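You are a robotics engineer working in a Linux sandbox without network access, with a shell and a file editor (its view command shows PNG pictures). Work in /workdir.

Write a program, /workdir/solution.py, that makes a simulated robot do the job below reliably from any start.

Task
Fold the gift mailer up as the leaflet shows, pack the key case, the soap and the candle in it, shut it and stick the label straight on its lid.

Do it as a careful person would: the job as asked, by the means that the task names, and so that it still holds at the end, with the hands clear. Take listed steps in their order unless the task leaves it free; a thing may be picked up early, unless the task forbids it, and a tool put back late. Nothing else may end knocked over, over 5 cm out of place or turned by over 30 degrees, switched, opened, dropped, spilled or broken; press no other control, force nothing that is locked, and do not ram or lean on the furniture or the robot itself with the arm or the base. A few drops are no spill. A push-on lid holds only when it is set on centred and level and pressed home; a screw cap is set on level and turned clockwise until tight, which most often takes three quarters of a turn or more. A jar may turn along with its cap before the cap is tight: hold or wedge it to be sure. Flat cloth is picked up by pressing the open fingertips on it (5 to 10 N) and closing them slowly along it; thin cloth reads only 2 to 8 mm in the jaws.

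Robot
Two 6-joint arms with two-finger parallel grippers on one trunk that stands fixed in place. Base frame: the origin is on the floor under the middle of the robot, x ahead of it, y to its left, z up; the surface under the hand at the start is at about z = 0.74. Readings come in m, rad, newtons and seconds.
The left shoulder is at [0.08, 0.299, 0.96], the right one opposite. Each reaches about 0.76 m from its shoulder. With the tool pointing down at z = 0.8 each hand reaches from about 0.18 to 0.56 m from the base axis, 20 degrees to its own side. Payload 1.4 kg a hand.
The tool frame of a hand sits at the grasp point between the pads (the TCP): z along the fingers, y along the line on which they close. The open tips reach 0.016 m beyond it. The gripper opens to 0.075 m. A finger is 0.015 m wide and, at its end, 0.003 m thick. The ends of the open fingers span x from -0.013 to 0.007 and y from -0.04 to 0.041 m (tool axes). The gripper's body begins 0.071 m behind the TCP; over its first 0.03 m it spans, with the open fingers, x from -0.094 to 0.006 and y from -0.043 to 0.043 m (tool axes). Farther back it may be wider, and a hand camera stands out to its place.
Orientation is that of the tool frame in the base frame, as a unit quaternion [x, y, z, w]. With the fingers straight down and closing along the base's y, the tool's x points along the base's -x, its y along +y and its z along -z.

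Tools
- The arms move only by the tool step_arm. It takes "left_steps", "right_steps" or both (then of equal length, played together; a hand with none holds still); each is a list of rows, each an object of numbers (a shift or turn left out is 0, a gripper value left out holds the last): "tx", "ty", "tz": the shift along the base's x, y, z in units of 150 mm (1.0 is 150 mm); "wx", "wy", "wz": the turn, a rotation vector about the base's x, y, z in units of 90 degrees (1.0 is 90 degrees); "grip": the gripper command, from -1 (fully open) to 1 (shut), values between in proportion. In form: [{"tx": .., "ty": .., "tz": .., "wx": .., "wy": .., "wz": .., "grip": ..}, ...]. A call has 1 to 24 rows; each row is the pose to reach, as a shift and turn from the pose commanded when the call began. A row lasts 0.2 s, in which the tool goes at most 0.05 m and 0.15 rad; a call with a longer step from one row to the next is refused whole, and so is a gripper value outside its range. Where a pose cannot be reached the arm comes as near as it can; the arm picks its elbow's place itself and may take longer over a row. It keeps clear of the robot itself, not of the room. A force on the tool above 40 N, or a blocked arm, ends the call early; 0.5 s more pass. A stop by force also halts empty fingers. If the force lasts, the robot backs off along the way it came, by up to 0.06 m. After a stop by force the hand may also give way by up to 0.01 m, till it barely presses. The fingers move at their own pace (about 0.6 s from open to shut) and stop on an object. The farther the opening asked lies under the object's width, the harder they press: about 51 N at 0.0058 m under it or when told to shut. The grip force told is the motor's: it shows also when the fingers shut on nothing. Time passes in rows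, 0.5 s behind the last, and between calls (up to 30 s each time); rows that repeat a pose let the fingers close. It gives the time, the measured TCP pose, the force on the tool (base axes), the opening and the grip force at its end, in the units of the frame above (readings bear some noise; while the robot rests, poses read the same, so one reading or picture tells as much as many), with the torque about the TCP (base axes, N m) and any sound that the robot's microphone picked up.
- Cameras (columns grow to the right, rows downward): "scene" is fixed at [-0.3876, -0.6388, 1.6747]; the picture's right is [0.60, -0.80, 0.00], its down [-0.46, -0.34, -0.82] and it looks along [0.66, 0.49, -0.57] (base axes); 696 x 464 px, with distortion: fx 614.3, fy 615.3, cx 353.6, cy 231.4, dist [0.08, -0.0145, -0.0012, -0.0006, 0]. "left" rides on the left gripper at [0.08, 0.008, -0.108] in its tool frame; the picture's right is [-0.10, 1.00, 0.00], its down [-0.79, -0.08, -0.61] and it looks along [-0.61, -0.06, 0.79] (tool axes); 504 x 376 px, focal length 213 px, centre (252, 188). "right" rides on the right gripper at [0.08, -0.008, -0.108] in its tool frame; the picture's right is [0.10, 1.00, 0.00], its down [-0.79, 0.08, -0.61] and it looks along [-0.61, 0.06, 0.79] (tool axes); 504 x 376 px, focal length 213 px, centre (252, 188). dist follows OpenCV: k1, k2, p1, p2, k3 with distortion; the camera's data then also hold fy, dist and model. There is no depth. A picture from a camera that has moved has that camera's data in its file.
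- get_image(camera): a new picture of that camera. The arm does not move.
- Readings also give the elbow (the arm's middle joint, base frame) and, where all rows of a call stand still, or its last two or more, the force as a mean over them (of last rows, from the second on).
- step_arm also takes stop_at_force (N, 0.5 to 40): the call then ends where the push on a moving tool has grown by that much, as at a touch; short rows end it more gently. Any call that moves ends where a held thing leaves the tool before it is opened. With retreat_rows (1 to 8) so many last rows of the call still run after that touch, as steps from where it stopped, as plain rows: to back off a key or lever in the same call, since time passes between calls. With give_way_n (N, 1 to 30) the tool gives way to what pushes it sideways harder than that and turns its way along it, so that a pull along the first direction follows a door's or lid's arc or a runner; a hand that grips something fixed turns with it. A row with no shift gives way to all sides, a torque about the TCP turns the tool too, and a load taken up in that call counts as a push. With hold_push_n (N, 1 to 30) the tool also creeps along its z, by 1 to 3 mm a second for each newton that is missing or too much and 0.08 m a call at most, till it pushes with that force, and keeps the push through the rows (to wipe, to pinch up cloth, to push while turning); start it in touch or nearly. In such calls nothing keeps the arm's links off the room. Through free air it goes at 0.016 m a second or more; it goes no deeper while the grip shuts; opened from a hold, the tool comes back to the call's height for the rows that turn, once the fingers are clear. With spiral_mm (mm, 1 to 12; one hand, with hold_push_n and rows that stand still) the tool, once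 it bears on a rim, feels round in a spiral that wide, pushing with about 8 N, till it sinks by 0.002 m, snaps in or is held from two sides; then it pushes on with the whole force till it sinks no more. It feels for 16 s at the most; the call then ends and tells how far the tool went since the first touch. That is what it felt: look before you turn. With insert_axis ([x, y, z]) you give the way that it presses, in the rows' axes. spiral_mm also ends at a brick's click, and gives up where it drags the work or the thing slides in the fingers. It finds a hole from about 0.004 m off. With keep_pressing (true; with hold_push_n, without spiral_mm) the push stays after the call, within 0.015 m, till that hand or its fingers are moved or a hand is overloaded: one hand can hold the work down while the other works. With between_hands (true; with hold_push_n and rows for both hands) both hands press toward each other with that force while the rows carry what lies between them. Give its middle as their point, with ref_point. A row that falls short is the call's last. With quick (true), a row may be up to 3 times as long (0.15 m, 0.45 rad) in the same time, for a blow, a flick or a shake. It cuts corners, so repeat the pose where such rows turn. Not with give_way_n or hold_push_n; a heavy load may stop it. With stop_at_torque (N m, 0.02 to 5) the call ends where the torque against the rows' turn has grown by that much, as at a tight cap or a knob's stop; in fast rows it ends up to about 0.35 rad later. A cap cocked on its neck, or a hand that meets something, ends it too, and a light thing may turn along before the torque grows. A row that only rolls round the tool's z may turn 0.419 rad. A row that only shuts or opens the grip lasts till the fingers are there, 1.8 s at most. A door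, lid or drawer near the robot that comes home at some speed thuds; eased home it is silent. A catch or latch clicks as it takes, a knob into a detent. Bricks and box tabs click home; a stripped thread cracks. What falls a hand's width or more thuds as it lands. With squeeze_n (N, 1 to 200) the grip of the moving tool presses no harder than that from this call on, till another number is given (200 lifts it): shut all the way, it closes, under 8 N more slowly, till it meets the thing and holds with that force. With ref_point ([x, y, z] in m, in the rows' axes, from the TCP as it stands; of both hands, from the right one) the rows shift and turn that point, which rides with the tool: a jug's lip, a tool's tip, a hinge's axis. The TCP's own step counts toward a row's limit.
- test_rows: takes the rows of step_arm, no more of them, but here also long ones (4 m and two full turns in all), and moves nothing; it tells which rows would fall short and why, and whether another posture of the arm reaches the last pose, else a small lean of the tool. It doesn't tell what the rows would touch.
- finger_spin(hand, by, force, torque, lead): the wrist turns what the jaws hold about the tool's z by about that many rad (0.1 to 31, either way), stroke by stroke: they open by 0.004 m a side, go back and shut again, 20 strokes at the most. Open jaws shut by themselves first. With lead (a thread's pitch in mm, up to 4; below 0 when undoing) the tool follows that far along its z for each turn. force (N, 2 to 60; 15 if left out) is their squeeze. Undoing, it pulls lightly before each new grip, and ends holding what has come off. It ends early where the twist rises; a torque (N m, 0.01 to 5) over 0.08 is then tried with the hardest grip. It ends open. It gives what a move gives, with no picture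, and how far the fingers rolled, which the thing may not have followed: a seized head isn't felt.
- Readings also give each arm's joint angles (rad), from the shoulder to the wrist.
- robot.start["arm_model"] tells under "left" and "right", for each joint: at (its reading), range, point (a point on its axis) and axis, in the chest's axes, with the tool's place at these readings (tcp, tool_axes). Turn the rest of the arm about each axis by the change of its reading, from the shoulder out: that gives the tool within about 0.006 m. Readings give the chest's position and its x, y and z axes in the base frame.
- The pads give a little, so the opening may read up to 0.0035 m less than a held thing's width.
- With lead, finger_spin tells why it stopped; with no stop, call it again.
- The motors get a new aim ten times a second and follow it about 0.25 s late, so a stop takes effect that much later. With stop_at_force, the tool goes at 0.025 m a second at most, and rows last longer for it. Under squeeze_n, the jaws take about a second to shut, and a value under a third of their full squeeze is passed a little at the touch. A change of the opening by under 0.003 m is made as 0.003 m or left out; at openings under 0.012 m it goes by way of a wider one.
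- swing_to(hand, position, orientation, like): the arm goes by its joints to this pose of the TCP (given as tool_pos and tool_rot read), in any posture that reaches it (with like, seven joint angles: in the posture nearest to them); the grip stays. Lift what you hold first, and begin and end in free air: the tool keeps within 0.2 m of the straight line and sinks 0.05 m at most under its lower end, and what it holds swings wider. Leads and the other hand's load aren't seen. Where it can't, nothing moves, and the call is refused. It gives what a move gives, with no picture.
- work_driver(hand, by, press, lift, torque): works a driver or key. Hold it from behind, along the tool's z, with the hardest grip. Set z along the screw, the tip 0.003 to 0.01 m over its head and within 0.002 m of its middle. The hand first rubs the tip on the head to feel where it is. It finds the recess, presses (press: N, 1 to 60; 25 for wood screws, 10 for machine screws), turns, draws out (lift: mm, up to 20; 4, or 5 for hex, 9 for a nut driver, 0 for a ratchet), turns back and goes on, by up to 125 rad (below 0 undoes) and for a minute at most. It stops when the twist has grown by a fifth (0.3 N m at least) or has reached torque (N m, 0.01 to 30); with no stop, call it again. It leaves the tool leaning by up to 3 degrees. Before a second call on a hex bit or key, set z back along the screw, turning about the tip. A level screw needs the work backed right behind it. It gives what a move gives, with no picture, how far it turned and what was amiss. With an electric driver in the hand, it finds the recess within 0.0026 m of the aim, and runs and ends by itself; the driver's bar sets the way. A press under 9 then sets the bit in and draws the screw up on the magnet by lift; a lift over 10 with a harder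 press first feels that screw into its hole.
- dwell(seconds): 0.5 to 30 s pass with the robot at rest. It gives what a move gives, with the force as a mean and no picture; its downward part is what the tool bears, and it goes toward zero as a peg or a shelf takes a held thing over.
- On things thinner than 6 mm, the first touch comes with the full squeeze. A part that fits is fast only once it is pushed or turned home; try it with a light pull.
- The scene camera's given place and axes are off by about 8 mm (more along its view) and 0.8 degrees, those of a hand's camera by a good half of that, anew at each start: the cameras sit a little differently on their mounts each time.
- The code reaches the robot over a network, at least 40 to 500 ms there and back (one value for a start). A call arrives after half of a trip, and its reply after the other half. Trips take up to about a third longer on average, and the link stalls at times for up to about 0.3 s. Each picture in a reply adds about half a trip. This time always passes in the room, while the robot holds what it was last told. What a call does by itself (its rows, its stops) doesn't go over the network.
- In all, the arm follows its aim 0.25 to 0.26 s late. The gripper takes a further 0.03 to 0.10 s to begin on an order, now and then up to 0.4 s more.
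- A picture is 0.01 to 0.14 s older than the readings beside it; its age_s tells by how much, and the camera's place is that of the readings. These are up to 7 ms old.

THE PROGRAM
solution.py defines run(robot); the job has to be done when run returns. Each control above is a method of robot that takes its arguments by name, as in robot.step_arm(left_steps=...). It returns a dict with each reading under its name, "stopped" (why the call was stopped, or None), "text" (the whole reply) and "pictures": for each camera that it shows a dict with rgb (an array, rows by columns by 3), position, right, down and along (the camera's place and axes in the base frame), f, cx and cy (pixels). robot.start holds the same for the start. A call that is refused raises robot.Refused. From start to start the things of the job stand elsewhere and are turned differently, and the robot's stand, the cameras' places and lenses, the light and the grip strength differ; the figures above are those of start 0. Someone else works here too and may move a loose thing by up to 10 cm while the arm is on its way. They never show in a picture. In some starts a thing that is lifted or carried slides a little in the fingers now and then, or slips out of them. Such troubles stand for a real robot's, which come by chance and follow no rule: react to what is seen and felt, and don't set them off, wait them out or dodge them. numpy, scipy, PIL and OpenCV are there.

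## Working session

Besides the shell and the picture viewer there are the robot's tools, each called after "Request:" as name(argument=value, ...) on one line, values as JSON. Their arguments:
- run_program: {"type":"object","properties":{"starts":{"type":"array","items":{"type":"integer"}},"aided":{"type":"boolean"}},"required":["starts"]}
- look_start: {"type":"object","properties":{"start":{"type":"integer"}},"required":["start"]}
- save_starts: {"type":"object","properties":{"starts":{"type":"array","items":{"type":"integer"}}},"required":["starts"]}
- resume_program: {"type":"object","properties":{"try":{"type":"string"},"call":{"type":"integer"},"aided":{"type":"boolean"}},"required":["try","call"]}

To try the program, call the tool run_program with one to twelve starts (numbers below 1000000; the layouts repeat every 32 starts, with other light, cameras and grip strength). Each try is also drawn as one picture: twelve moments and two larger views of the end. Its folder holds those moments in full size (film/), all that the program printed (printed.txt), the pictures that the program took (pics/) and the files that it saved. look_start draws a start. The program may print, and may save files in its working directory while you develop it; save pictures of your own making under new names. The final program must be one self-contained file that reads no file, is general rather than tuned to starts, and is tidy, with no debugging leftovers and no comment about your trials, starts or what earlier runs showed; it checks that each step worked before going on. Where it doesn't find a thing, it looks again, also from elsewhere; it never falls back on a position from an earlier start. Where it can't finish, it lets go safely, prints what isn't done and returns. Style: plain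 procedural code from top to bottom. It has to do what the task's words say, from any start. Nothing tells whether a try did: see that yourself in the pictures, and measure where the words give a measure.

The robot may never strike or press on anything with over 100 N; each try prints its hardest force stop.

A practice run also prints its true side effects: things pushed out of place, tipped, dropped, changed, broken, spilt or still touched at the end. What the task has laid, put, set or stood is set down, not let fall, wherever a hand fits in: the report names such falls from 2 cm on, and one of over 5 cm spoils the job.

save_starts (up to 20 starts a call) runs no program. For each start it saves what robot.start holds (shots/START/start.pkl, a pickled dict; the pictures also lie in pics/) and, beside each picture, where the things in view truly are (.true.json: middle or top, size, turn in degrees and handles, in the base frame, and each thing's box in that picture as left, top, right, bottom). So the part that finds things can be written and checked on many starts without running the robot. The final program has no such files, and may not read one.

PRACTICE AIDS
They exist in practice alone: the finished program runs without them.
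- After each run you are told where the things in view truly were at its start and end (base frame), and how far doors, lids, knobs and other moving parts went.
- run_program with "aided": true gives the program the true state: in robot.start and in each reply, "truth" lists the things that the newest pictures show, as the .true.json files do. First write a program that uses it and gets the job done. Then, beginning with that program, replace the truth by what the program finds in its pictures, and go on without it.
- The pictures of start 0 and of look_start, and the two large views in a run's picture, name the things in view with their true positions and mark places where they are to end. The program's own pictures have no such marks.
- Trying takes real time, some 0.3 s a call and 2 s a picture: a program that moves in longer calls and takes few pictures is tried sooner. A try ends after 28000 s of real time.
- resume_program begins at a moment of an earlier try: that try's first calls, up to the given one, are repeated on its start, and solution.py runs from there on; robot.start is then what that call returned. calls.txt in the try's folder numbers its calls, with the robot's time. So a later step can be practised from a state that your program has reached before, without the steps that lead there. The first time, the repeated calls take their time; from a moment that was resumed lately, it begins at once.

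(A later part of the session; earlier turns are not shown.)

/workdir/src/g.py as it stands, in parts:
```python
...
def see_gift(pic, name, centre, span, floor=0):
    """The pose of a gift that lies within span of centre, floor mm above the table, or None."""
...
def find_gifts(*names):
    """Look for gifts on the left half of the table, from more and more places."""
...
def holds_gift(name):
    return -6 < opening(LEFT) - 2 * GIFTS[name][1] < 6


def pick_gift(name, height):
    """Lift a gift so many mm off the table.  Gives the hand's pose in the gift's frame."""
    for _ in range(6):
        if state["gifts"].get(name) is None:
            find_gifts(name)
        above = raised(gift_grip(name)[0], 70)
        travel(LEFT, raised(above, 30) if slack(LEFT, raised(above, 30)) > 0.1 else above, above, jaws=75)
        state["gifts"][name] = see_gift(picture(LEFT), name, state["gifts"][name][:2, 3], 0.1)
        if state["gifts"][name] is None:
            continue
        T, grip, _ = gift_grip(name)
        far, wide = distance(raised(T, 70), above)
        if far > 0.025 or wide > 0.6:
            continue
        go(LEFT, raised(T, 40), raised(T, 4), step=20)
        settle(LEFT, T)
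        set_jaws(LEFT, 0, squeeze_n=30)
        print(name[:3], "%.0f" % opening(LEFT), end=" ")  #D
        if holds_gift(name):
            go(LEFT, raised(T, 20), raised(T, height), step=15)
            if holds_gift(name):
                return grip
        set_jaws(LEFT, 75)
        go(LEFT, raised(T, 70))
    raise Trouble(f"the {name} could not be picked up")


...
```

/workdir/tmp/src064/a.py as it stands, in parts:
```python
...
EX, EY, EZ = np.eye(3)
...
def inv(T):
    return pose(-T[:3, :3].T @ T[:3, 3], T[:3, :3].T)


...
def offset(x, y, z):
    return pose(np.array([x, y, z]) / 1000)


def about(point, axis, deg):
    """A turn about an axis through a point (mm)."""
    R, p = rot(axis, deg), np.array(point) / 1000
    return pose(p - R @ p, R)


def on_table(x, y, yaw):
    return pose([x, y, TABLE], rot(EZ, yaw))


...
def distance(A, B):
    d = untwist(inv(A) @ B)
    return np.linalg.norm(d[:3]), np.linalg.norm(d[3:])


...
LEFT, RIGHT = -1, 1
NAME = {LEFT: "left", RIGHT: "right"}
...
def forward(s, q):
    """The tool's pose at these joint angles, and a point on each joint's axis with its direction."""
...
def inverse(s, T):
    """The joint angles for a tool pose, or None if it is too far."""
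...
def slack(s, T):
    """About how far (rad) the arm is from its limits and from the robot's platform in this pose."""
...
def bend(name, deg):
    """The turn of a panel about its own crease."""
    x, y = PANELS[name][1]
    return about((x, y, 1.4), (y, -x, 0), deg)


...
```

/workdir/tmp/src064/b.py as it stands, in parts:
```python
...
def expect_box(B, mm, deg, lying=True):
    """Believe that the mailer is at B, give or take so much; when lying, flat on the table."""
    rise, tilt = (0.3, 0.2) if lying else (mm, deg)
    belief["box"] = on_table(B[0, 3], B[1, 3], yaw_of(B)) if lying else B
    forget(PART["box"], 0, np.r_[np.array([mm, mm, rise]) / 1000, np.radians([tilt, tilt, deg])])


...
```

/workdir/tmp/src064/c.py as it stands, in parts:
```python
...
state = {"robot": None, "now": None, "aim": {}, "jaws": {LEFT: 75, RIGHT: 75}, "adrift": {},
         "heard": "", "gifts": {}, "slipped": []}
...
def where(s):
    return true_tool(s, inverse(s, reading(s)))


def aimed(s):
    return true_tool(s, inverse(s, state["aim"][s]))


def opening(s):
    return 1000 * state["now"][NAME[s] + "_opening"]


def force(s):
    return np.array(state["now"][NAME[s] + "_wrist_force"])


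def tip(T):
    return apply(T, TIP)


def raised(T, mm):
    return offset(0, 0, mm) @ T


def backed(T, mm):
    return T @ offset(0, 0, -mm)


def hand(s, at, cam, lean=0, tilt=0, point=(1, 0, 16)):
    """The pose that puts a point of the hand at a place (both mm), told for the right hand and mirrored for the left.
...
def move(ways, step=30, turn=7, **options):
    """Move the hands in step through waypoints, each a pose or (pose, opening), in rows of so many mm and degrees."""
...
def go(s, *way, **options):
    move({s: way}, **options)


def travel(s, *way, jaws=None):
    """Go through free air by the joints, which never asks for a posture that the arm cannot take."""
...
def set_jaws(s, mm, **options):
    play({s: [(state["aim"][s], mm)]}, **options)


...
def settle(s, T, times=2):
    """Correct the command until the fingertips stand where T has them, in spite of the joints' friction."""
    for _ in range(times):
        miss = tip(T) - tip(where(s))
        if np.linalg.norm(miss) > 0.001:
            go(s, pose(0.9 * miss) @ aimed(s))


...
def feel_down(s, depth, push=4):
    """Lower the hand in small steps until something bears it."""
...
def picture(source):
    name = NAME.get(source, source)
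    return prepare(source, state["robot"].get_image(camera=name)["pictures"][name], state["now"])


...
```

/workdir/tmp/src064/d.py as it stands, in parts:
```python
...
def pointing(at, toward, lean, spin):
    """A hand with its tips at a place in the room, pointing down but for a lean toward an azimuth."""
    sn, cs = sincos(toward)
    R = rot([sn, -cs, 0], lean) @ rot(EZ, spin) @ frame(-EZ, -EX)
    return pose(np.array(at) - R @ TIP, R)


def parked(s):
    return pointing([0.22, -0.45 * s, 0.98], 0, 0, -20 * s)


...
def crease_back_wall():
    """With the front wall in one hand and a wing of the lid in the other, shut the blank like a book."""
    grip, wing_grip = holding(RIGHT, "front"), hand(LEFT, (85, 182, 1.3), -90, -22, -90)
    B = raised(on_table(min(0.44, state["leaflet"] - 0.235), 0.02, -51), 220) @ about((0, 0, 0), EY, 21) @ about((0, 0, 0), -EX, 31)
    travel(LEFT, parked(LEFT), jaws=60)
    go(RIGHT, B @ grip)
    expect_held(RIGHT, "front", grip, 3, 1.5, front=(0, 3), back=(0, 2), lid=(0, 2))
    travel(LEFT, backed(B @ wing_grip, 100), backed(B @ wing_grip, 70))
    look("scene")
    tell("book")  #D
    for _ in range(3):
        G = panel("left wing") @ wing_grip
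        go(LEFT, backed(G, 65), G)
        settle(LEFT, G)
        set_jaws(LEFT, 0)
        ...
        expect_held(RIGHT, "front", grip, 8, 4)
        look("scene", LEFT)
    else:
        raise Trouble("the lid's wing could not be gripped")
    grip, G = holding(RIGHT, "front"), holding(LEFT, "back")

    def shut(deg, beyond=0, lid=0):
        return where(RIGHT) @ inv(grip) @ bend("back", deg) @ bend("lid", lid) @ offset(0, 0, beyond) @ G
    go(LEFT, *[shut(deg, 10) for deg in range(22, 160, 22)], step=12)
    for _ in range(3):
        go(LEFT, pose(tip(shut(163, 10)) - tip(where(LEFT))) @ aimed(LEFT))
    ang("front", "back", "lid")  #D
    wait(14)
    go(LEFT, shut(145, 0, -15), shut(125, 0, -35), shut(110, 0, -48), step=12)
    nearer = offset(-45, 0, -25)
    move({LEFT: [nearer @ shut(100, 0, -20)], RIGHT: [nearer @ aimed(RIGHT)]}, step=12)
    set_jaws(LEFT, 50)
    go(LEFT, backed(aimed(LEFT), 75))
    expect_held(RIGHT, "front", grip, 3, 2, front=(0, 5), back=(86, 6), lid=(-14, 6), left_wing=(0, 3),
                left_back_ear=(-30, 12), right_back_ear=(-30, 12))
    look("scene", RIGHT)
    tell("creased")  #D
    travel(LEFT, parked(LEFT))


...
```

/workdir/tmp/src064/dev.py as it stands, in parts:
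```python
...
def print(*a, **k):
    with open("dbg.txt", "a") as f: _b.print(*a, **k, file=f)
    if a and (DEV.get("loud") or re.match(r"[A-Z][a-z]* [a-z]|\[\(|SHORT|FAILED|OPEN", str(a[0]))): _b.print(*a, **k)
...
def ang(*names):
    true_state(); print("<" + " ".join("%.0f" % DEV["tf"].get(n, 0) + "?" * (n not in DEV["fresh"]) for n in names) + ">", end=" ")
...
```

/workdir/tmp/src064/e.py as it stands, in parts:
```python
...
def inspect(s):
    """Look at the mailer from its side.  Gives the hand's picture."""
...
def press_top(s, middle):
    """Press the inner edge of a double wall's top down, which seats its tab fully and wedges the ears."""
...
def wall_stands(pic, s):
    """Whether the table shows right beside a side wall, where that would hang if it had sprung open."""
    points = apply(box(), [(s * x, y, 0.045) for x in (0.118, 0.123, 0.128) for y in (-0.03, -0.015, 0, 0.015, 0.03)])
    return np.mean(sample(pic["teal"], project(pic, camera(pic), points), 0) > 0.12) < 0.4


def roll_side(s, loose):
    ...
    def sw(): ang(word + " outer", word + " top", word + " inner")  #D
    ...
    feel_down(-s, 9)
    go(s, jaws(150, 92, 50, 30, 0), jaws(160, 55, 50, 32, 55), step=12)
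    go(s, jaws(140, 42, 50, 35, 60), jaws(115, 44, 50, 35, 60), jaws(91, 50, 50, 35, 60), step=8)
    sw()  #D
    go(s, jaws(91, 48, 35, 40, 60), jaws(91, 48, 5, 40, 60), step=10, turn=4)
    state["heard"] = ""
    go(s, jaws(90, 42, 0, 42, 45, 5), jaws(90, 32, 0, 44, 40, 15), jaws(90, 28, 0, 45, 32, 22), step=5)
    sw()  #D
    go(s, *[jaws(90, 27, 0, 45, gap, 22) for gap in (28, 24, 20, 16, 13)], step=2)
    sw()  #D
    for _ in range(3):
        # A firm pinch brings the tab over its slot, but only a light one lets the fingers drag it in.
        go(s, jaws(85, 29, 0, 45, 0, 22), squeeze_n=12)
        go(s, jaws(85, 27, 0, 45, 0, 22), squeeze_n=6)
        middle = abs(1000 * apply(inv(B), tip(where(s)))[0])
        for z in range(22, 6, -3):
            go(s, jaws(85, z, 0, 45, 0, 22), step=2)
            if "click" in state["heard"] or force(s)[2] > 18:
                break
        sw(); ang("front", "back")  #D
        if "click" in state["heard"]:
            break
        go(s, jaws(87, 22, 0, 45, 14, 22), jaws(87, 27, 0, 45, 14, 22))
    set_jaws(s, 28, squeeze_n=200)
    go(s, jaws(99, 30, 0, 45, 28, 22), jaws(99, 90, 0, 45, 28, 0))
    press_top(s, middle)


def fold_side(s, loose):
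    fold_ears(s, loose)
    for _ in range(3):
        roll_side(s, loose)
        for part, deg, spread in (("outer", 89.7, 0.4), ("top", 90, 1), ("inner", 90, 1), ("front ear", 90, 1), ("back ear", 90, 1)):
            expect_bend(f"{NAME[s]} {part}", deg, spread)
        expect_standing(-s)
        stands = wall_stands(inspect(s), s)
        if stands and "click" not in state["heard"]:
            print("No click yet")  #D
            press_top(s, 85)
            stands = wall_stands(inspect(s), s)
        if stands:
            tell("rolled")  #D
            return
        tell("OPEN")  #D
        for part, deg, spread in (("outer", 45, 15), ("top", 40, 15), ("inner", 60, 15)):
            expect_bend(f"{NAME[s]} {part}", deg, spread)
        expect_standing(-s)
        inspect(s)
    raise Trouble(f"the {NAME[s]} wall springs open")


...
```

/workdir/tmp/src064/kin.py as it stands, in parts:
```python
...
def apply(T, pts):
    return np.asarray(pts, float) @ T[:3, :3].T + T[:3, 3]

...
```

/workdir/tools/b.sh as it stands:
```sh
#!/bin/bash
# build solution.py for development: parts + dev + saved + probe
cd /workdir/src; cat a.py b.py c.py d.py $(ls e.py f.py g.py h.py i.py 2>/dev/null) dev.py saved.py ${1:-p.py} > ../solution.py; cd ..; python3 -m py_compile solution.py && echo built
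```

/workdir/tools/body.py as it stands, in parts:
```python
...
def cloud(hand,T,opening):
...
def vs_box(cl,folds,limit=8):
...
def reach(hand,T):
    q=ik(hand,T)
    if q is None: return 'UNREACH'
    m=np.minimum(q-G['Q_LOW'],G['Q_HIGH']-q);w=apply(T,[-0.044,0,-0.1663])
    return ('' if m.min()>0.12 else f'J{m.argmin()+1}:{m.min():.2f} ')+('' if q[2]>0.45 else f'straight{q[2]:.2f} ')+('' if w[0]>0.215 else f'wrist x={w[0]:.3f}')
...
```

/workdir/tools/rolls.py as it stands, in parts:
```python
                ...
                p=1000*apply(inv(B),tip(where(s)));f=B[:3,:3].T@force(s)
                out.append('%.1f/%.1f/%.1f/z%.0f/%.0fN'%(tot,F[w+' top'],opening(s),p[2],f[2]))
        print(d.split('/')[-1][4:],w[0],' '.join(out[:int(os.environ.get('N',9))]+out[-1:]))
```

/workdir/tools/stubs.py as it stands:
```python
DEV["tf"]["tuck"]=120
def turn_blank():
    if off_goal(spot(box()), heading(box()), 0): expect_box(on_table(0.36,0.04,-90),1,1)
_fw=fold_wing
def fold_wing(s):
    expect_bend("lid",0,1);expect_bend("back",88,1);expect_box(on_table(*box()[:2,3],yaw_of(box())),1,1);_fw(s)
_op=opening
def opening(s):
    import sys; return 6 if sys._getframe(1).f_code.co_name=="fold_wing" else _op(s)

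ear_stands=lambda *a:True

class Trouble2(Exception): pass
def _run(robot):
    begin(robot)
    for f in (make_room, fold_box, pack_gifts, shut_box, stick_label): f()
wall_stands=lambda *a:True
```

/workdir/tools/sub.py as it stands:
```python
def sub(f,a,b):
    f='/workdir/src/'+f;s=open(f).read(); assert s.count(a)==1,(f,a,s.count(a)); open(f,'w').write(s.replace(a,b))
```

```bash
cd /workdir && cat tmp/s5.py; python3 tmp/s5.py '064_start*' 2>&1 | cut -c1-300 | head -40; cat tools/dry.py
```

```text
import sys; sys.path.insert(0,'/workdir/tools')
from common import *
import builtins
for d in sorted(glob.glob(f'/workdir/runs/{sys.argv[1]}')):
    g=load('a.py','b.py','c.py','d.py','dev.py');globals().update({k:v for k,v in g.items() if not k.startswith('__')});print=builtins.print
    L,M,n0=pickle.load(open(d+'/log.pkl','rb'))
    for mk,mk2,s in (('laid','rolled',-1),('rolled','rolled2',1)):
        if mk2 not in M: continue
        n,(st,b,dv)=M[mk2];belief.update(b);DEV.update(dv);w=NAME[s];out=[];B=box()
        for i in range(n-n0-22,n-n0):
            r=L[i][1];DEV['truth']=r.get('truth',DEV.get('truth',[]));T,F=true_state();B=B if T is None else T
            if L[i][0]=='get_image': continue
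            state['now']=r
            p=1000*apply(inv(B),tip(where(s)));f=B[:3,:3].T@force(s)
            if opening(s)<3 and 60<p[2]<80: out.append('%.0f,%.0f,%.1f/%.0fN/%.0f'%(abs(p[0]),p[1],p[2],f[2],F[w+' top']))
        print(d.split('/')[-1][9:],w[0],'fr%.0f ba%.0f'%(F['front'],F['back']),' '.join(out[1:]),'=> %.0f'%F[w+' top'])
66 l fr86 ba89 82,-3,76.5/-1N/79 83,-3,75.4/2N/79 83,-3,74.1/8N/81 83,-3,73.1/11N/87 84,-3,72.3/16N/92 => 93
66 r fr89 ba89 86,-4,76.0/1N/80 87,-3,75.8/5N/80 86,-3,74.4/9N/86 87,-3,73.3/14N/94 => 94
70 l fr84 ba85 86,-18,77.2/1N/70 85,-18,75.7/2N/70 86,-18,74.5/15N/70 82,-7,79.3/2N/70 84,-7,76.8/0N/70 83,-7,74.5/2N/70 83,-7,73.0/10N/70 83,-6,72.3/14N/70 => 70
72 l fr86 ba89 82,-19,75.1/4N/81 82,-19,73.4/4N/81 81,-18,71.7/10N/91 81,-18,70.4/16N/94 => 94
72 r fr89 ba89 83,-9,78.2/1N/81 84,-9,76.5/1N/81 84,-9,75.2/5N/81 84,-8,73.7/9N/87 84,-8,73.2/11N/91 84,-8,72.1/17N/94 => 94
74 l fr86 ba89 78,-13,74.9/0N/83 78,-13,72.3/2N/83 77,-12,69.2/3N/83 77,-12,66.7/2N/83 77,-12,64.0/2N/83 76,-11,61.4/2N/83 => 83
74 r fr89 ba89 84,-10,77.4/-1N/80 84,-11,74.6/-0N/80 84,-10,72.9/3N/80 83,-10,71.2/7N/86 82,-9,67.3/1N/93 82,-9,64.1/2N/93 81,-9,61.8/1N/93 => 93
80 l fr86 ba89 85,-14,76.8/1N/79 85,-14,75.9/4N/79 85,-14,74.5/8N/83 84,-14,72.9/13N/94 => 94
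80 r fr89 ba89 82,-12,75.5/4N/80 82,-12,74.0/10N/86 81,-12,72.8/12N/94 81,-12,71.9/16N/94 => 94
84 l fr86 ba89 82,-21,76.1/7N/72 83,-21,75.0/12N/73 81,-7,77.9/1N/72 81,-7,76.4/1N/72 81,-7,74.6/4N/74 81,-6,73.0/9N/80 81,-7,72.7/12N/80 79,-3,67.1/2N/89 78,-2,63.3/2N/89 77,-1,60.9/2N/89 => 89
84 r fr89 ba89 84,-14,75.6/5N/80 84,-13,74.6/7N/84 84,-13,72.9/12N/94 => 94
85 l fr86 ba89 85,-16,75.3/5N/81 84,-17,74.3/8N/81 84,-17,73.0/13N/90 => 90
85 r fr89 ba89 83,-14,76.5/0N/80 83,-14,74.9/3N/80 83,-15,73.7/7N/84 83,-14,72.5/12N/91 => 91
87 l fr86 ba89 83,-22,74.8/4N/78 83,-22,74.6/8N/80 83,-22,74.2/11N/80 83,-22,73.2/16N/84 => 85
87 r fr89 ba89 83,-14,75.8/3N/81 82,-14,75.3/7N/81 82,-14,72.6/6N/85 82,-14,71.8/9N/92 80,-13,65.5/3N/93 79,-13,62.4/3N/93 => 93
88 l fr86 ba89 78,-23,75.5/1N/79 77,-23,75.5/-0N/79 77,-23,74.1/3N/79 77,-23,73.0/8N/83 77,-23,71.4/11N/93 77,-23,70.1/19N/94 => 94
88 r fr89 ba89 87,-20,76.3/0N/81 87,-21,74.8/5N/81 87,-21,73.7/10N/85 88,-20,72.9/13N/91 => 91
"""dry.py [layouts...]: run solution.py's probe on a kinematic stand-in, and report reach and clearance."""
import os; os.environ.update(OMP_NUM_THREADS="1",OPENBLAS_NUM_THREADS="1")
import sys; sys.path.insert(0,'/workdir/tools')
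import body, common, numpy as np, inspect, io, contextlib, pickle, os, collections
from scipy.spatial.transform import Rotation as Rot
BOX=float(os.environ.get('BOX',0));FING=os.environ.get('FING');SRC=open('/workdir/solution.py').read();src=SRC.split('\n')
TH=pickle.load(open('/workdir/tmp/TH.pkl','rb'))
FOOT=[.64,.68,.76,.73,.68,.735,.66,.73,.70,.72,.73,.80,.78,.78,.78,.645,.735,.80,.735,.71,.755,.66,.715,.70,.78,.645,.765,.76,.765,.765,.665,.785]
REP=collections.defaultdict(list)
def one(N):
    g={};exec(compile(SRC,'solution.py','exec'),g);S=g['state'];t=TH[N];A,inv=g['apply'],g['inv']
    LAB=g['raised'](g['on_table'](*t['label']['centre'][:2],t['label']['yaw']),75);F=inv(LAB@g['offset'](0,26,-37.5))
    def say(kind,val,note=''): REP[(line(),kind)].append((val,N,note))
    def now():
        r={'stopped':None,'text':'','truth':[],'time':0}
        for s,T in S['aim'].items():
            h=g['NAME'][s];r.update({h+'_tool_pos':T[:3,3],h+'_tool_rot':Rot.from_matrix(T[:3,:3]).as_quat(),h+'_opening':max(S['jaws'][s]/1000,0.002),h+'_wrist_force':np.zeros(3)})
        return r
    def line():
        f=sys._getframe()
        while f.f_code.co_filename!='solution.py' or f.f_code.co_name in('play','move','go','travel','set_jaws','settle','feel_down','steer','look','expect_held','expect_standing'): f=f.f_back
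        return f.f_lineno
    def room(tag,P):
        d=1000*np.linalg.norm(np.maximum(0,abs(A(F,P))-(0.06,0.059,0.0375)),axis=1).min()
        if d<20 and 'label' not in src[line()-1] and not S.get('at label'): say(tag+' feeder',d)
        k=abs(P[:,1]-0.03)<0.25
        if k.any():
            d=1000*(FOOT[N]+0.35*(P[k,2]-0.74)-P[k,0]).min()
            if d<15: say(tag+' leaflet',d)
    def play(paths,**o):
        S['heard']+='click'
        for s,p in paths.items():
            sl=[body.slack(s,T) for T,_ in p];k=int(np.argmin(sl))
            if sl[k]<0.06: say(f'{s} slack',sl[k],body.reach(s,p[k][0]))
            for a,b in zip([S['aim'][s]]+[k[0] for k in p],[k[0] for k in p]):
                d,a=g['distance'](a,b)
                if d>0.05 or a>0.15: say('LONG ROW',-max(d/0.05,a/0.15));break
        n=len(next(iter(paths.values())));best=(999,);body.belief.update(g['belief'])
        for i in sorted({*range(0,n,3),n-1}):
            T={s:paths[s][i] if s in paths else (S['aim'][s],S['jaws'][s]) for s in(-1,1)}
            C={s:body.cloud(s,g['true_tool'](s,g['inverse'](s,T[s][0])),round(T[s][1]/1000,2)) for s in T}
            if np.linalg.norm(T[-1][0][:3,3]-T[1][0][:3,3])<0.4: best=min(best,body.vs_hand(*C.values()))
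            for s in paths:
                room(str(s),np.vstack(list(C[s].values())))
                if BOX:
                    for k,v in body.vs_box(C[s],g['bends'](),BOX).items():
                        if k[:3]!='tip' and (k[:2] not in('f+','f-') or FING): say(f'{s}{k}',v)
        if best[0]<25: say('hands',*best)
        for s,p in paths.items(): S['aim'][s],S['jaws'][s]=p[-1]
        S['now']=now()
    def look(*a):
        T=np.array(list(g['panel_poses'](g['bends']()).values()))[g['RIM_PANEL']]
        room('card',A(g['box'](),np.einsum('nij,nj->ni',T[:,:3,:2],g['RIM'][:,:2])+T[:,:3,3]));return True
    class R:
        start=None;Refused=KeyError
        def dwell(s,**k): return now()
        def swing_to(s,**k): return now()
    g.update(play=play,Spy=lambda r:r)
    def see_gift(pic,name,c,span,floor=0):
        G=S['gifts'].get(name);return G if G is not None else g['on_table'](*t[name]['centre'][:2],t[name]['yaw'])
    g['see_gift']=see_gift;g['see_label']=lambda pic,L,span,*a,**k:LAB if span>100 else L if span>8 else None
    for n in 'lt gt picture save tell ang brief align'.split(): g[n]=lambda *a,**k:{'score':1}
    for n in 'holds_gift card_in fit_box fit_blank'.split(): g[n]=lambda *a,**k:True
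    g['find_box']=g['look']=g['find_blank']=look
    r0=g['restore'];tl=g['take_label']
    def restore(robot):
        r0(robot);S['now']=now();S.setdefault('leaflet',FOOT[N])
    def begin(robot):
        S['robot']=robot;S['aim']={s:g['parked'](s) for s in(-1,1)};S['now']=now()
    def survey():
        g['expect_box'](common.true_flat(list(t.values())),1,1);S['leaflet']=FOOT[N];S['table edge']=A(g['box'](),g['RIM'][:,:3]*(1,1,0))[:,0].min()
    def take_label():
        S['at label']=1;r=tl();S['at label']=0;return r
    g.update(restore=restore,begin=begin,survey=survey,take_label=take_label)
    g["true_state"]=lambda:(None,{})
    exec(open('/workdir/tools/stubs.py').read(),g)
    try:
        with contextlib.redirect_stdout(io.StringIO()): g['run'].inner(R())
    except Exception as e:
        import traceback;REP[([f.lineno for f in traceback.extract_tb(e.__traceback__) if f.filename=='solution.py' and f.name not in('play','move','go','travel','command_for','<listcomp>')][-1],'EXC')].append((0,N,repr(e)[:90]))
def job(N): REP.clear();one(N);return dict(REP)
if __name__=='__main__':
    import multiprocessing as mp
    Ns=[int(a) for a in sys.argv[1:]] or range(32);ALL=collections.defaultdict(list)
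    for r in mp.Pool(2).map(job,Ns,1):
        for k,v in r.items(): ALL[k]+=v
    for (l,kind),v in sorted(ALL.items()):
        v.sort();L=list(dict.fromkeys(k[1] for k in v));print(l,kind,'%.2f'%v[0][0],v[0][2],L[:6],len(L),'|',src[l-1].strip()[:70])
    print('dry done')
```

```bash
cd /workdir && ls tmp | grep src; sed -n '/^def roll_side/,/^def fold_side/p' tmp/src063/e.py 2>/dev/null | tail -28; N=14 python3 tools/rolls.py '062_start*' '063_start*' 2>&1 | grep ' l ' | cut -c1-420
```

```text
src060
src062
src064
start0 l fr82 ba85 -3.2/69.7/12.9/z28/0N -3.3/69.7/12.9/z28/-1N 0.2/69.1/9.2/z27/4N 0.4/70.9/9.2/z26/9N 0.5/74.7/9.4/z26/11N 0.5/76.0/9.4/z24/12N 0.6/76.4/9.1/z22/13N 0.5/76.3/9.1/z21/22N 0.6/76.3/9.0/z24/-0N 0.5/76.3/9.0/z23/2N 0.5/76.4/9.0/z23/2N 0.5/76.5/9.0/z23/8N 0.6/76.5/9.0/z22/17N =>78
start1 l fr84 ba87 -3.3/69.8/12.9/z28/-0N -3.3/69.8/12.9/z28/-0N 0.1/69.8/9.2/z27/3N 0.0/73.3/9.5/z26/10N =>80 =>80
start12 l fr83 ba85 -2.3/68.8/11.5/z27/0N -2.2/68.9/11.3/z27/0N 0.2/68.7/8.9/z27/1N 0.3/70.5/9.1/z26/10N 0.4/73.6/9.4/z25/10N 0.5/76.8/9.6/z23/8N =>80 =>80
start14 l fr82 ba86 -3.3/69.7/13.0/z28/-1N -3.4/69.7/13.0/z28/1N 0.0/69.5/9.3/z28/1N 0.2/72.8/9.3/z27/10N =>77 =>77
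start22 l fr84 ba85 -2.4/69.8/13.2/z26/0N -2.4/69.8/13.2/z26/-1N 0.0/70.6/9.3/z27/1N 0.1/76.6/9.5/z25/7N =>79 =>79
start25 l fr84 ba85 -2.9/68.8/11.5/z29/2N -2.5/69.0/11.2/z29/1N 0.0/69.1/9.0/z29/-1N 0.2/73.0/9.3/z27/10N =>79 =>79
start3 l fr84 ba85 -5.1/69.6/13.3/z28/6N -4.8/70.0/13.0/z28/2N -4.4/69.4/13.0/z25/6N -4.3/69.2/13.0/z23/7N -4.1/69.4/13.0/z22/11N -3.9/69.5/13.0/z21/21N 0.2/69.1/8.8/z25/1N 0.2/69.2/8.8/z24/8N 0.3/69.2/8.8/z24/11N 0.3/69.3/8.8/z23/14N 0.4/69.7/9.1/z23/16N 0.2/75.2/9.1/z22/23N 0.2/76.0/9.1/z24/-1N =>79
start4 l fr84 ba85 -2.4/68.9/11.3/z28/1N -2.2/69.1/11.2/z28/0N 0.0/68.6/8.5/z28/1N 0.1/72.9/9.2/z27/9N =>80 =>80
start7 l fr83 ba85 -4.0/69.3/12.2/z28/1N -4.0/69.3/12.2/z28/1N 0.0/69.4/9.4/z29/1N 0.3/76.0/9.4/z26/8N =>77 =>77
start37 l fr85 ba84 -3.8/69.6/12.6/z27/-1N -4.2/69.8/12.9/z27/-1N -4.2/69.8/12.9/z27/3N -1.3/69.2/10.1/z27/1N -1.2/69.3/10.1/z26/7N -1.2/69.3/10.1/z24/7N -1.1/69.3/10.1/z22/8N -0.9/69.1/10.1/z21/13N -0.7/68.9/10.1/z20/21N 0.0/70.2/8.8/z23/-1N 0.0/70.2/8.8/z22/2N 0.1/70.3/8.8/z22/4N 0.1/70.4/8.8/z22/8N =>70
start41 l fr84 ba85 -3.2/68.5/12.2/z28/1N -2.7/68.8/12.0/z28/1N -2.7/68.8/11.8/z27/1N -2.5/68.7/12.0/z26/5N 0.3/68.6/8.8/z23/9N 0.3/68.6/8.8/z23/15N 0.3/68.6/8.8/z22/18N 0.3/68.6/8.6/z25/-4N 0.3/68.5/8.6/z24/3N 0.3/68.5/8.6/z23/5N 0.3/68.7/8.6/z23/14N 0.3/68.7/8.8/z22/18N 0.3/68.7/8.8/z22/21N =>70
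start43 l fr85 ba88 =>78 =>78
start45 l fr85 ba88 -1.4/68.9/10.9/z28/-1N -3.6/69.7/14.3/z26/1N -1.7/68.8/11.1/z26/2N -1.7/68.8/11.1/z24/8N -1.5/68.9/11.1/z22/9N -1.5/69.0/11.1/z21/18N -1.3/69.2/11.1/z20/27N 0.3/69.9/9.0/z24/1N 0.4/70.1/9.0/z23/3N 0.3/70.1/9.0/z22/10N 0.4/70.9/9.2/z21/15N =>84 =>84
start47 l fr85 ba85 -6.2/70.6/14.1/z29/0N -5.8/70.6/13.6/z29/1N -5.2/70.1/13.6/z26/10N -4.7/69.6/13.4/z24/10N -4.6/69.5/13.3/z22/9N -4.2/69.5/13.3/z21/17N -4.0/69.7/13.4/z20/31N -0.2/69.2/9.8/z23/-0N 0.2/70.3/9.1/z22/4N 0.4/71.2/9.1/z21/9N 0.5/75.2/9.3/z21/10N =>82 =>82
```

```bash
cd /workdir && sed -e "s|out.append('%.1f/%.1f/%.1f/z%.0f/%.0fN'%(tot,F\[w+' top'\],opening(s),p\[2\],f\[2\]))|out.append('[t%.0f o%.1f f%.0f b%.0f e%.0f,%.0f g%.0f x%.0f y%.0f z%.0f %.0fN]'%(F[w+' top'],F[w+' outer'],F['front'],F['back'],F[w+' front ear'],F[w+' back ear'],r[w+'_grip_force'],abs(p[0]),p[1],p[2],f[2]))|" tools/rolls.py > tools/rolls2.py; N=9 python3 tools/rolls2.py '064_start66' '064_start70' '064_start85' '063_start41' '063_start37' '062_start1' 2>&1 | cut -c1-620
```

```text
start66 l fr86 ba86 [t70 o89.9 f86 b86 e90,90 g0 x84 y25 z29 0N] [t70 o89.9 f86 b86 e90,90 g0 x83 y25 z29 -1N] [t68 o90.0 f85 b86 e90,90 g24 x85 y25 z29 -0N] [t68 o90.0 f85 b86 e90,90 g24 x85 y25 z28 3N] [t68 o90.2 f85 b86 e90,90 g24 x85 y25 z28 12N] [t68 o90.3 f85 b86 e90,90 g25 x85 y26 z27 14N] [t68 o90.3 f84 b86 e90,90 g25 x85 y25 z26 17N] [t68 o90.3 f84 b86 e90,90 g24 x85 y26 z26 17N] =>79
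start66 r fr88 ba89 [t70 o89.8 f88 b89 e90,90 g0 x88 y23 z27 -0N] [t70 o89.8 f88 b89 e90,90 g0 x87 y24 z28 1N] [t70 o90.0 f88 b89 e90,90 g11 x88 y24 z28 -0N] [t70 o90.0 f88 b89 e90,90 g7 x89 y24 z27 4N] =>78 =>78
start70 l fr85 ba85 [t73 o90.6 f85 b85 e93,94 g23 x84 y10 z29 2N] [t72 o90.0 f85 b85 e92,92 g10 x85 y10 z30 -4N] [t71 o90.1 f85 b85 e91,92 g9 x85 y9 z29 5N] [t70 o90.4 f84 b85 e91,91 g8 x86 y10 z28 12N] [t70 o90.4 f84 b85 e91,91 g8 x86 y12 z25 12N] [t70 o90.2 f84 b85 e91,91 g5 x85 y13 z22 9N] [t70 o90.3 f84 b85 e91,91 g5 x86 y13 z21 14N] [t70 o90.4 f84 b85 e91,91 g5 x86 y13 z20 30N] =>70
start70 r 
start85 l fr84 ba84 [t70 o89.8 f84 b84 e90,90 g0 x85 y13 z29 0N] [t70 o89.8 f84 b84 e90,90 g0 x84 y12 z28 1N] [t69 o90.0 f84 b84 e90,90 g13 x85 y12 z28 -0N] [t69 o90.0 f84 b84 e90,90 g7 x85 y11 z28 3N] [t74 o89.9 f84 b84 e90,90 g9 x86 y12 z26 9N] [t77 o89.9 f84 b84 e90,90 g8 x85 y12 z24 9N] =>77 =>77
start85 r fr88 ba89 [t70 o89.8 f88 b89 e90,90 g0 x84 y12 z28 1N] [t70 o89.8 f88 b89 e90,90 g0 x84 y12 z28 -0N] [t75 o90.0 f88 b89 e90,90 g10 x85 y12 z28 -1N] [t75 o90.0 f88 b89 e90,90 g10 x86 y12 z28 2N] =>80 =>80
start41 l fr84 ba85 [t68 o90.4 f84 b85 e92,92 g6 x83 y11 z28 1N] [t69 o90.3 f84 b85 e91,91 g5 x83 y11 z28 1N] [t69 o90.3 f84 b85 e91,91 g4 x83 y11 z27 1N] [t69 o90.4 f84 b85 e91,91 g4 x84 y11 z26 5N] [t69 o90.3 f84 b85 e90,90 g33 x85 y12 z23 9N] [t69 o90.3 f84 b85 e90,90 g33 x85 y12 z23 15N] [t69 o90.3 f84 b85 e90,90 g33 x85 y12 z22 18N] [t69 o90.3 f84 b85 e90,90 g32 x82 y11 z25 -4N] =>70
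start41 r fr88 ba89 [t72 o90.3 f88 b89 e93,93 g11 x85 y14 z29 2N] =>78 =>78
start37 l fr85 ba84 [t70 o89.7 f85 b84 e89,89 g1 x86 y13 z27 -1N] [t70 o89.7 f85 b84 e89,89 g2 x86 y13 z27 -1N] [t70 o89.7 f85 b84 e89,89 g1 x86 y13 z27 3N] [t69 o89.9 f85 b84 e90,90 g4 x87 y13 z27 1N] [t69 o89.9 f85 b84 e90,90 g5 x87 y13 z26 7N] [t69 o89.9 f85 b84 e90,90 g4 x87 y14 z24 7N] [t69 o89.9 f85 b84 e90,90 g4 x87 y15 z22 8N] [t69 o90.1 f85 b84 e90,90 g4 x87 y15 z21 13N] =>70
start37 r fr88 ba89 [t69 o90.2 f88 b89 e91,91 g6 x84 y13 z28 1N] [t70 o89.8 f88 b89 e90,90 g0 x83 y13 z28 1N] [t70 o90.0 f88 b89 e90,90 g27 x85 y13 z28 -0N] [t73 o90.0 f88 b89 e90,90 g10 x85 y13 z26 10N] =>80 =>80
start1 l fr84 ba87 [t70 o89.7 f84 b87 e89,90 g0 x83 y13 z28 -0N] [t70 o89.7 f84 b87 e89,90 g0 x83 y13 z28 -0N] [t70 o90.0 f84 b87 e90,90 g8 x84 y14 z27 3N] [t73 o89.9 f83 b87 e90,90 g8 x85 y13 z26 10N] =>80 =>80
start1 r fr86 ba89 [t70 o89.7 f86 b89 e90,90 g0 x86 y13 z28 0N] [t70 o89.7 f86 b89 e90,90 g0 x86 y13 z28 0N] [t70 o90.0 f86 b89 e90,90 g8 x88 y14 z27 1N] [t75 o90.3 f86 b89 e90,90 g9 x88 y13 z26 9N] =>80 =>80
```

```bash
cd /workdir && cat > tmp/s7.py <<'E'
import sys; sys.path.insert(0,'/workdir/tools')
from body import *
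np.set_printoptions(precision=2,suppress=True,linewidth=200)
WALL_GRIP = hand(RIGHT, (50, -99.5, 1.4), 0, 42, 90)
W=hand(LEFT,(85,182,1.3),-90,-22,-90)
B=raised(on_table(.41,-.01,-55.5),211)@about((0,0,0),EY,19)@about((0,0,0),-EX,19)
for t in (0,.5,1):
    D=offset(65*t,27*t,22*t)
    print(t,round(slack(RIGHT,D@B@WALL_GRIP),2),np.array([slack(LEFT,D@B@bend('back',d)@bend('lid',l)@offset(0,0,b)@W) for d,b,l in [(0,0,0),(22,10,0),(44,10,0),(66,10,0),(88,10,0),(110,10,0),(132,10,0),(154,10,0),(163,28,0),(145,0,-15),(125,0,-35),(110,0,-48),(100,0,-20)]]))
E
python3 tmp/s7.py
```

```text
0 0.2 [ 0.18  0.31  0.48  0.52  0.59  0.73  0.57 -0.   -0.29  0.57  0.67  0.62  0.58]
0.5 0.26 [ 0.17  0.3   0.29  0.29  0.44  0.65  0.83  0.26 -0.03  0.83  0.55  0.44  0.42]
1 0.29 [ 0.16 -1.   -1.   -1.    0.03  0.53  0.83  0.52  0.23  0.82  0.39 -1.   -1.  ]
```

```bash
cd /workdir && cat > tmp/ed.py <<'E'
import sys; sys.path.insert(0,'tools')
from sub import sub
sub('d.py','''    B = raised(on_table(min(0.44, state["leaflet"] - 0.235), 0.02, -51), 220) @ about((0, 0, 0), EY, 21) @ about((0, 0, 0), -EX, 31)
    travel(LEFT, parked(LEFT), jaws=60)
    go(RIGHT, B @ grip)
''','''    B = raised(on_table(0.41, -0.01, -55.5), 211) @ about((0, 0, 0), EY, 19) @ about((0, 0, 0), -EX, 19)
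    travel(LEFT, parked(LEFT), jaws=60)
    go(RIGHT, B @ WALL_GRIP)
''')
sub('d.py','''    go(LEFT, *[shut(deg, 10) for deg in range(22, 160, 22)], step=12)
    for _ in range(3):
''','''    go(LEFT, *[shut(deg, 10) for deg in range(22, 133, 22)], step=12)
    farther = offset(65, 27, 22)
    move({s: [farther @ aimed(s)] for s in NAME}, step=12)
    go(LEFT, shut(154, 10), step=12)
    for _ in range(3):
''')
sub('d.py','''    go(LEFT, shut(145, 0, -15), shut(125, 0, -35), shut(110, 0, -48), step=12)
    nearer = offset(-45, 0, -25)
    move({LEFT: [nearer @ shut(100, 0, -20)], RIGHT: [nearer @ aimed(RIGHT)]}, step=12)
''','''    go(LEFT, shut(145, 0, -15), step=12)
    move({s: [inv(farther) @ aimed(s)] for s in NAME}, step=12)
    go(LEFT, shut(125, 0, -35), shut(110, 0, -48), shut(100, 0, -20), step=12)
''')
sub('g.py','''    for _ in range(6):
        if state["gifts"].get(name) is None:
            find_gifts(name)''','''    for _ in range(8):
        if state["gifts"].get(name) is None:
            find_gifts(name)''')
sub('g.py','''        go(LEFT, raised(T, 40), raised(T, 4), step=20)
        settle(LEFT, T)
        set_jaws(LEFT, 0, squeeze_n=30)
        print(name[:3], "%.0f" % opening(LEFT), end=" ")  #D
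        if holds_gift(name):
''','''        go(LEFT, raised(T, 40), raised(T, 22), step=20)
        G = see_gift(picture(LEFT), name, state["gifts"][name][:2, 3], 0.1)
        print("low", G is not None and "%.0f" % (1000 * distance(G, state["gifts"][name])[0]), end=" ")  #D
        if G is None or distance(G, state["gifts"][name])[0] < 0.01:
            go(LEFT, T, step=6)
            print("dz%.0f" % (1000 * (tip(where(LEFT))[2] - tip(T)[2])), end=" ")  #D
        if tip(where(LEFT))[2] < tip(T)[2] + 0.007:
            settle(LEFT, T)
            set_jaws(LEFT, 0, squeeze_n=30)
        print(name[:3], "%.0f" % opening(LEFT), end=" ")  #D
        if holds_gift(name):
''')
sub('e.py','''    sw()  #D
    go(s, *[jaws(90, 27, 0, 45, gap, 22) for gap in (28, 24, 20, 16, 13)], step=2)
    sw()  #D
    for _ in range(3):
        # A firm pinch brings the tab over its slot, but only a light one lets the fingers drag it in.
        go(s, jaws(85, 29, 0, 45, 0, 22), squeeze_n=12)
        go(s, jaws(85, 27, 0, 45, 0, 22), squeeze_n=6)
        middle = abs(1000 * apply(inv(B), tip(where(s)))[0])
        for z in range(22, 6, -3):
            go(s, jaws(85, z, 0, 45, 0, 22), step=2)
            if "click" in state["heard"] or force(s)[2] > 18:
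                break
        sw(); ang("front", "back")  #D
        if "click" in state["heard"]:
            break
        go(s, jaws(87, 22, 0, 45, 14, 22), jaws(87, 27, 0, 45, 14, 22))
    set_jaws(s, 28, squeeze_n=200)
    go(s, jaws(99, 30, 0, 45, 28, 22), jaws(99, 90, 0, 45, 28, 0))
    press_top(s, middle)
''','''    go(s, *[jaws(90, 27, 0, 45, gap, 22) for gap in (28, 24, 20, 17, 14)], step=2)
    for gap in (8.2, 8.6, 7.7, 8.2):
        # Told to stop just under the wall's thickness, the jaws press hard until the tab is over its slot, and then lightly enough to drag it in.
        go(s, jaws(89.5, 27, 0, 45, gap, 22), jaws(89.5, 26, 0, 45, gap, 22))
        print("P%.1f/%.0f" % (opening(s), state["now"][word + "_grip_force"]), end="")  #D
        middle = abs(1000 * apply(inv(B), tip(where(s)))[0])
        for z in range(22, -9, -3):
            if "click" in state["heard"] or force(s)[2] > 26:
                break
            go(s, jaws(89.5, z, 0, 45, gap, 22), step=2)
        ang(word + " top", "front", "back"); print("%.0fN" % force(s)[2], end=" ")  #D
        go(s, jaws(92, 21, 0, 45, 15, 22), jaws(92, 26, 0, 45, 15, 22))
        if "click" in state["heard"]:
            break
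    go(s, jaws(101, 27, -6, 45, 28, 22))
    feel_down(s, 24, 15)
    ang(word + " top"); print("%.0fN" % force(s)[2], end=" ")  #D
    go(s, jaws(99, 30, 0, 45, 28, 22), jaws(99, 90, 0, 45, 28, 0))
    ang(word + " top")  #D
    press_top(s, middle)
    ang(word + " top")  #D
''')
sub('e.py','''        stands = wall_stands(inspect(s), s)
        if stands and "click" not in state["heard"]:
            print("No click yet")  #D
            press_top(s, 85)
            stands = wall_stands(inspect(s), s)
        if stands:
''','''        if wall_stands(inspect(s), s) and "click" in state["heard"]:
''')
E
python3 tmp/ed.py && python3 - <<'E'
import sys; sys.path.insert(0,'/workdir/tools')
from body import *
np.set_printoptions(precision=1,suppress=True)
def jaws(s,x, z, tilt, lean, gap, y=-2): return hand(s, (x, y, z), -90, lean, -tilt, (1, -gap / 2, 16))
for tilt in (0,6,-6):
    T=jaws(1,101,27,tilt,45,28,22)
    print(tilt,1000*apply(T,[(0.001,-.014,.016),(0.001,.014,.016),(.006,-.043,-.058),(.006,0,-.058),(.006,.043,-.058)]))
E
```

```text
0 [[101.   22.   27. ]
 [ 73.   22.   27. ]
 [130.  -33.9  75.8]
 [ 87.  -33.9  75.8]
 [ 44.  -33.9  75.8]]
6 [[101.   22.   27. ]
 [ 73.2  22.   29.9]
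 [134.9 -33.9  72.5]
 [ 92.2 -33.9  77. ]
 [ 49.4 -33.9  81.5]]
-6 [[101.   22.   27. ]
 [ 73.2  22.   24.1]
 [124.7 -33.9  78.6]
 [ 82.  -33.9  74.1]
 [ 39.2 -33.9  69.6]]
```

```bash
cd /workdir && tools/b.sh && timeout 550 python3 tools/dry.py 0 1 6 17 18 19 25 30 2>&1 | cut -c1-190 | tail -30; rm -rf tmp/src065; cp -r src tmp/src065
```

```text
built
1015 card feeder 5.12  [25, 6] 2 | if not find_blank("scene", -s, s):
1015 card leaflet 1.80  [25] 1 | if not find_blank("scene", -s, s):
1018 card feeder 5.12  [25, 6] 2 | look(s)
1018 card leaflet 1.80  [25] 1 | look(s)
1040 -1 slack 0.02  [0] 1 | go(LEFT, between(box(), flat, 0.6) @ inv(box()) @ aimed(LEFT), B @ fla
1045 1 slack 0.02 wrist x=0.207 [0, 25] 2 | travel(RIGHT, *[backed(B @ WALL_GRIP @ offset(0, 15, 0), mm) for mm in
1088 -1 slack -0.00 J4:-0.00  [1, 6, 17, 18, 19, 30] 8 | travel(LEFT, backed(B @ wing_grip, 100), backed(B @ wing_grip, 70))
1273 EXC 0.00 KeyError('left_grip_force') [0, 1, 6, 17, 18, 19] 8 | print("P%.1f/%.0f" % (opening(s), state["now"][word + "_grip_force"]),
dry done
```

```bash
cd /workdir && cat >> tmp/s7.py <<'E'
print([(m,round(slack(LEFT,backed(B@W,m)),2),reach(LEFT,backed(B@W,m))) for m in (100,85,70,50,25,0)])
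E
python3 tmp/s7.py | tail -1; sed -i "s/h+'_wrist_force':np.zeros(3)/h+'_wrist_force':np.zeros(3),h+'_grip_force':0/" tools/dry.py
```

```text
[(100, np.float64(-0.02), 'J4:-0.02 '), (85, np.float64(0.15), ''), (70, np.float64(0.16), ''), (50, np.float64(0.15), ''), (25, np.float64(0.16), ''), (0, np.float64(0.18), '')]
```

```bash
cd /workdir && cat > tmp/s8.py <<'E'
import sys; sys.path.insert(0,'/workdir/tools')
from body import *
import glob,re
np.set_printoptions(precision=2,suppress=True,linewidth=200)
WALL_GRIP = hand(RIGHT, (50, -99.5, 1.4), 0, 42, 90)
W=hand(LEFT,(85,182,1.3),-90,-22,-90)
def mk(x,y,z,yaw,roll,pitch): return raised(on_table(x/1000,y/1000,yaw),z)@about((0,0,0),EY,roll)@about((0,0,0),-EX,pitch)
for p in ((410,-10,211,-55.5,19,19),(440,20,220,-51,21,31),(405,20,220,-51,21,31)):
    B=mk(*p);print(p,'R',inverse(RIGHT,B@WALL_GRIP))
    for m in (100,85,70,0): print('  ',m,inverse(LEFT,backed(B@W,m)))
E
python3 tmp/s8.py; grep -ho "book \[[^]]*\][^w]*" runs/064_start*/dbg.txt | head -12
```

```text
(410, -10, 211, -55.5, 19, 19) R [ 0.07  0.14  2.82 -1.34  0.25 -1.15]
   100 [-0.35  0.99  1.17  1.56  0.22 -0.15]
   85 [-0.32  0.94  1.25  1.39  0.21 -0.01]
   70 [-0.29  0.89  1.34  1.19  0.2   0.14]
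   0 [-0.13  0.74  1.7   0.2   0.21  0.94]
(440, 20, 220, -51, 21, 31) R [ 0.12  0.11  2.26 -0.09  0.18 -1.64]
   100 [-0.46  0.98  1.37  1.44  0.19 -0.02]
   85 [-0.43  0.92  1.45  1.24  0.17  0.15]
   70 [-0.39  0.87  1.55  1.    0.16  0.35]
   0 [-0.22  0.75  1.92 -0.21  0.2   1.32]
(405, 20, 220, -51, 21, 31) R [ 0.14 -0.02  2.41 -0.16  0.19 -1.59]
   100 [-0.51  0.91  1.52  1.49  0.22 -0.17]
   85 [-0.47  0.87  1.59  1.33  0.19 -0.03]
   70 [-0.43  0.82  1.66  1.13  0.17  0.15]
   0 [-0.24  0.67  2.06 -0.19  0.19  1.23]
book [-7 -4 -7|-0 0 -0] 
book [5 -0 1|-1 0 0] 
book [1 1 0|-0 0 -0] 
book [-5 2 -2|-2 0 -1] 
book [-0 -1 -1|-1 0 0] 
book [2 -3 -2|-2 0 -1] 
book [1 -1 1|-0 -1 2] 
book [2 2 -0|-1 -0 -0] 
book [-0 5 3|-1 -0 0] 
```

```bash
cd /workdir && python3 - <<'E'
import sys; sys.path.insert(0,'tools')
from sub import sub
sub('d.py','travel(LEFT, backed(B @ wing_grip, 100), backed(B @ wing_grip, 70))','travel(LEFT, backed(B @ wing_grip, 85), backed(B @ wing_grip, 70))')
E
tools/b.sh && cat > tmp/s9.py <<'E'
import sys; sys.path.insert(0,'/workdir/tools')
from body import *
import body
W=hand(LEFT,(85,182,1.3),-90,-22,-90)
B=raised(on_table(.41,-.01,-55.5),211)@about((0,0,0),EY,19)@about((0,0,0),-EX,19)
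expect_box(B,1,1,False)
q0=inverse(LEFT,pointing([0.22,0.45,0.98],0,0,20));q1=inverse(LEFT,backed(B@W,85))
for t in np.linspace(0,1,11):
    T=forward(LEFT,q0+t*(q1-q0))[0];v=vs_box(cloud(LEFT,T,0.06),{},60)
    print(round(t,1),np.round(1000*apply(inv(B),tip(T))),sorted((round(float(b)),a) for a,b in v.items())[:2])
E
python3 tmp/s9.py; timeout 500 python3 tools/dry.py 0 1 6 17 2>&1 | cut -c1-190 | tail -30; rm -rf tmp/src065; cp -r src tmp/src065
```

```text
built
1015 card feeder 7.68  [6] 1 | if not find_blank("scene", -s, s):
1018 card feeder 7.68  [6] 1 | look(s)
1040 -1 slack 0.02  [0] 1 | go(LEFT, between(box(), flat, 0.6) @ inv(box()) @ aimed(LEFT), B @ fla
1045 1 slack 0.02 wrist x=0.207 [0] 1 | travel(RIGHT, *[backed(B @ WALL_GRIP @ offset(0, 15, 0), mm) for mm in
1260 1 feeder 15.82  [17] 1 | move({s: [jaws(200, 45, 50, 22, 0, 5), jaws(184, 72, 50, 30, 0)], -s: 
1284 hands 23.00 rail/j5 [6] 1 | feel_down(s, 24, 15)
1400 1 slack 0.05 J6:0.05  [6] 1 | go(s, wing_jaws(s, L, 48, 20, 45), wing_jaws(s, L, 90, 5, 60), wing_ja
1818 hands 24.00 rail/rail [6] 1 | go(LEFT, dab(0, y, 8), dab(0, y, 3), step=10)
1819 hands 22.00 rail/rail [6] 1 | feel_down(LEFT, 12)
1820 1 slack 0.06 wrist x=0.212 [6] 1 | go(RIGHT, at(3, 0, 0, 12), at(3, 0, 45, 12), step=2)
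1820 hands 15.00 rail/f- [6, 0, 1, 17] 4 | go(RIGHT, at(3, 0, 0, 12), at(3, 0, 45, 12), step=2)
1822 hands 12.00 rail/f- [6, 1, 17] 3 | travel(RIGHT, away(RIGHT))
dry doneTraceback (most recent call last):
  File "/workdir/tmp/s9.py", line 7, in <module>
    q0=inverse(LEFT,pointing([0.22,0.45,0.98],0,0,20));q1=inverse(LEFT,backed(B@W,85))
                    ^^^^^^^^
NameError: name 'pointing' is not defined
```

```bash
cd /workdir && sed -i 's/pointing(\[0.22,0.45,0.98\],0,0,20)/pose([0.22,0.45,0.996],rot(EZ,20)@frame(-EZ,-EX))/' tmp/s9.py && python3 tmp/s9.py
```

```text
0.0 [-470.  140.  -90.] []
0.1 [-435.  155.  -83.] []
0.2 [-400.  168.  -74.] []
0.3 [-366.  178.  -64.] []
0.4 [-332.  186.  -54.] []
0.5 [-299.  192.  -43.] []
0.6 [-268.  197.  -32.] []
0.7 [-239.  201.  -22.] []
0.8 [-212.  205.  -13.] []
0.9 [-187.  209.   -5.] [(54, 'tip-/left wing')]
1.0 [-164.  214.    1.] [(44, 'tip+/left wing'), (44, 'tip-/left wing')]
```

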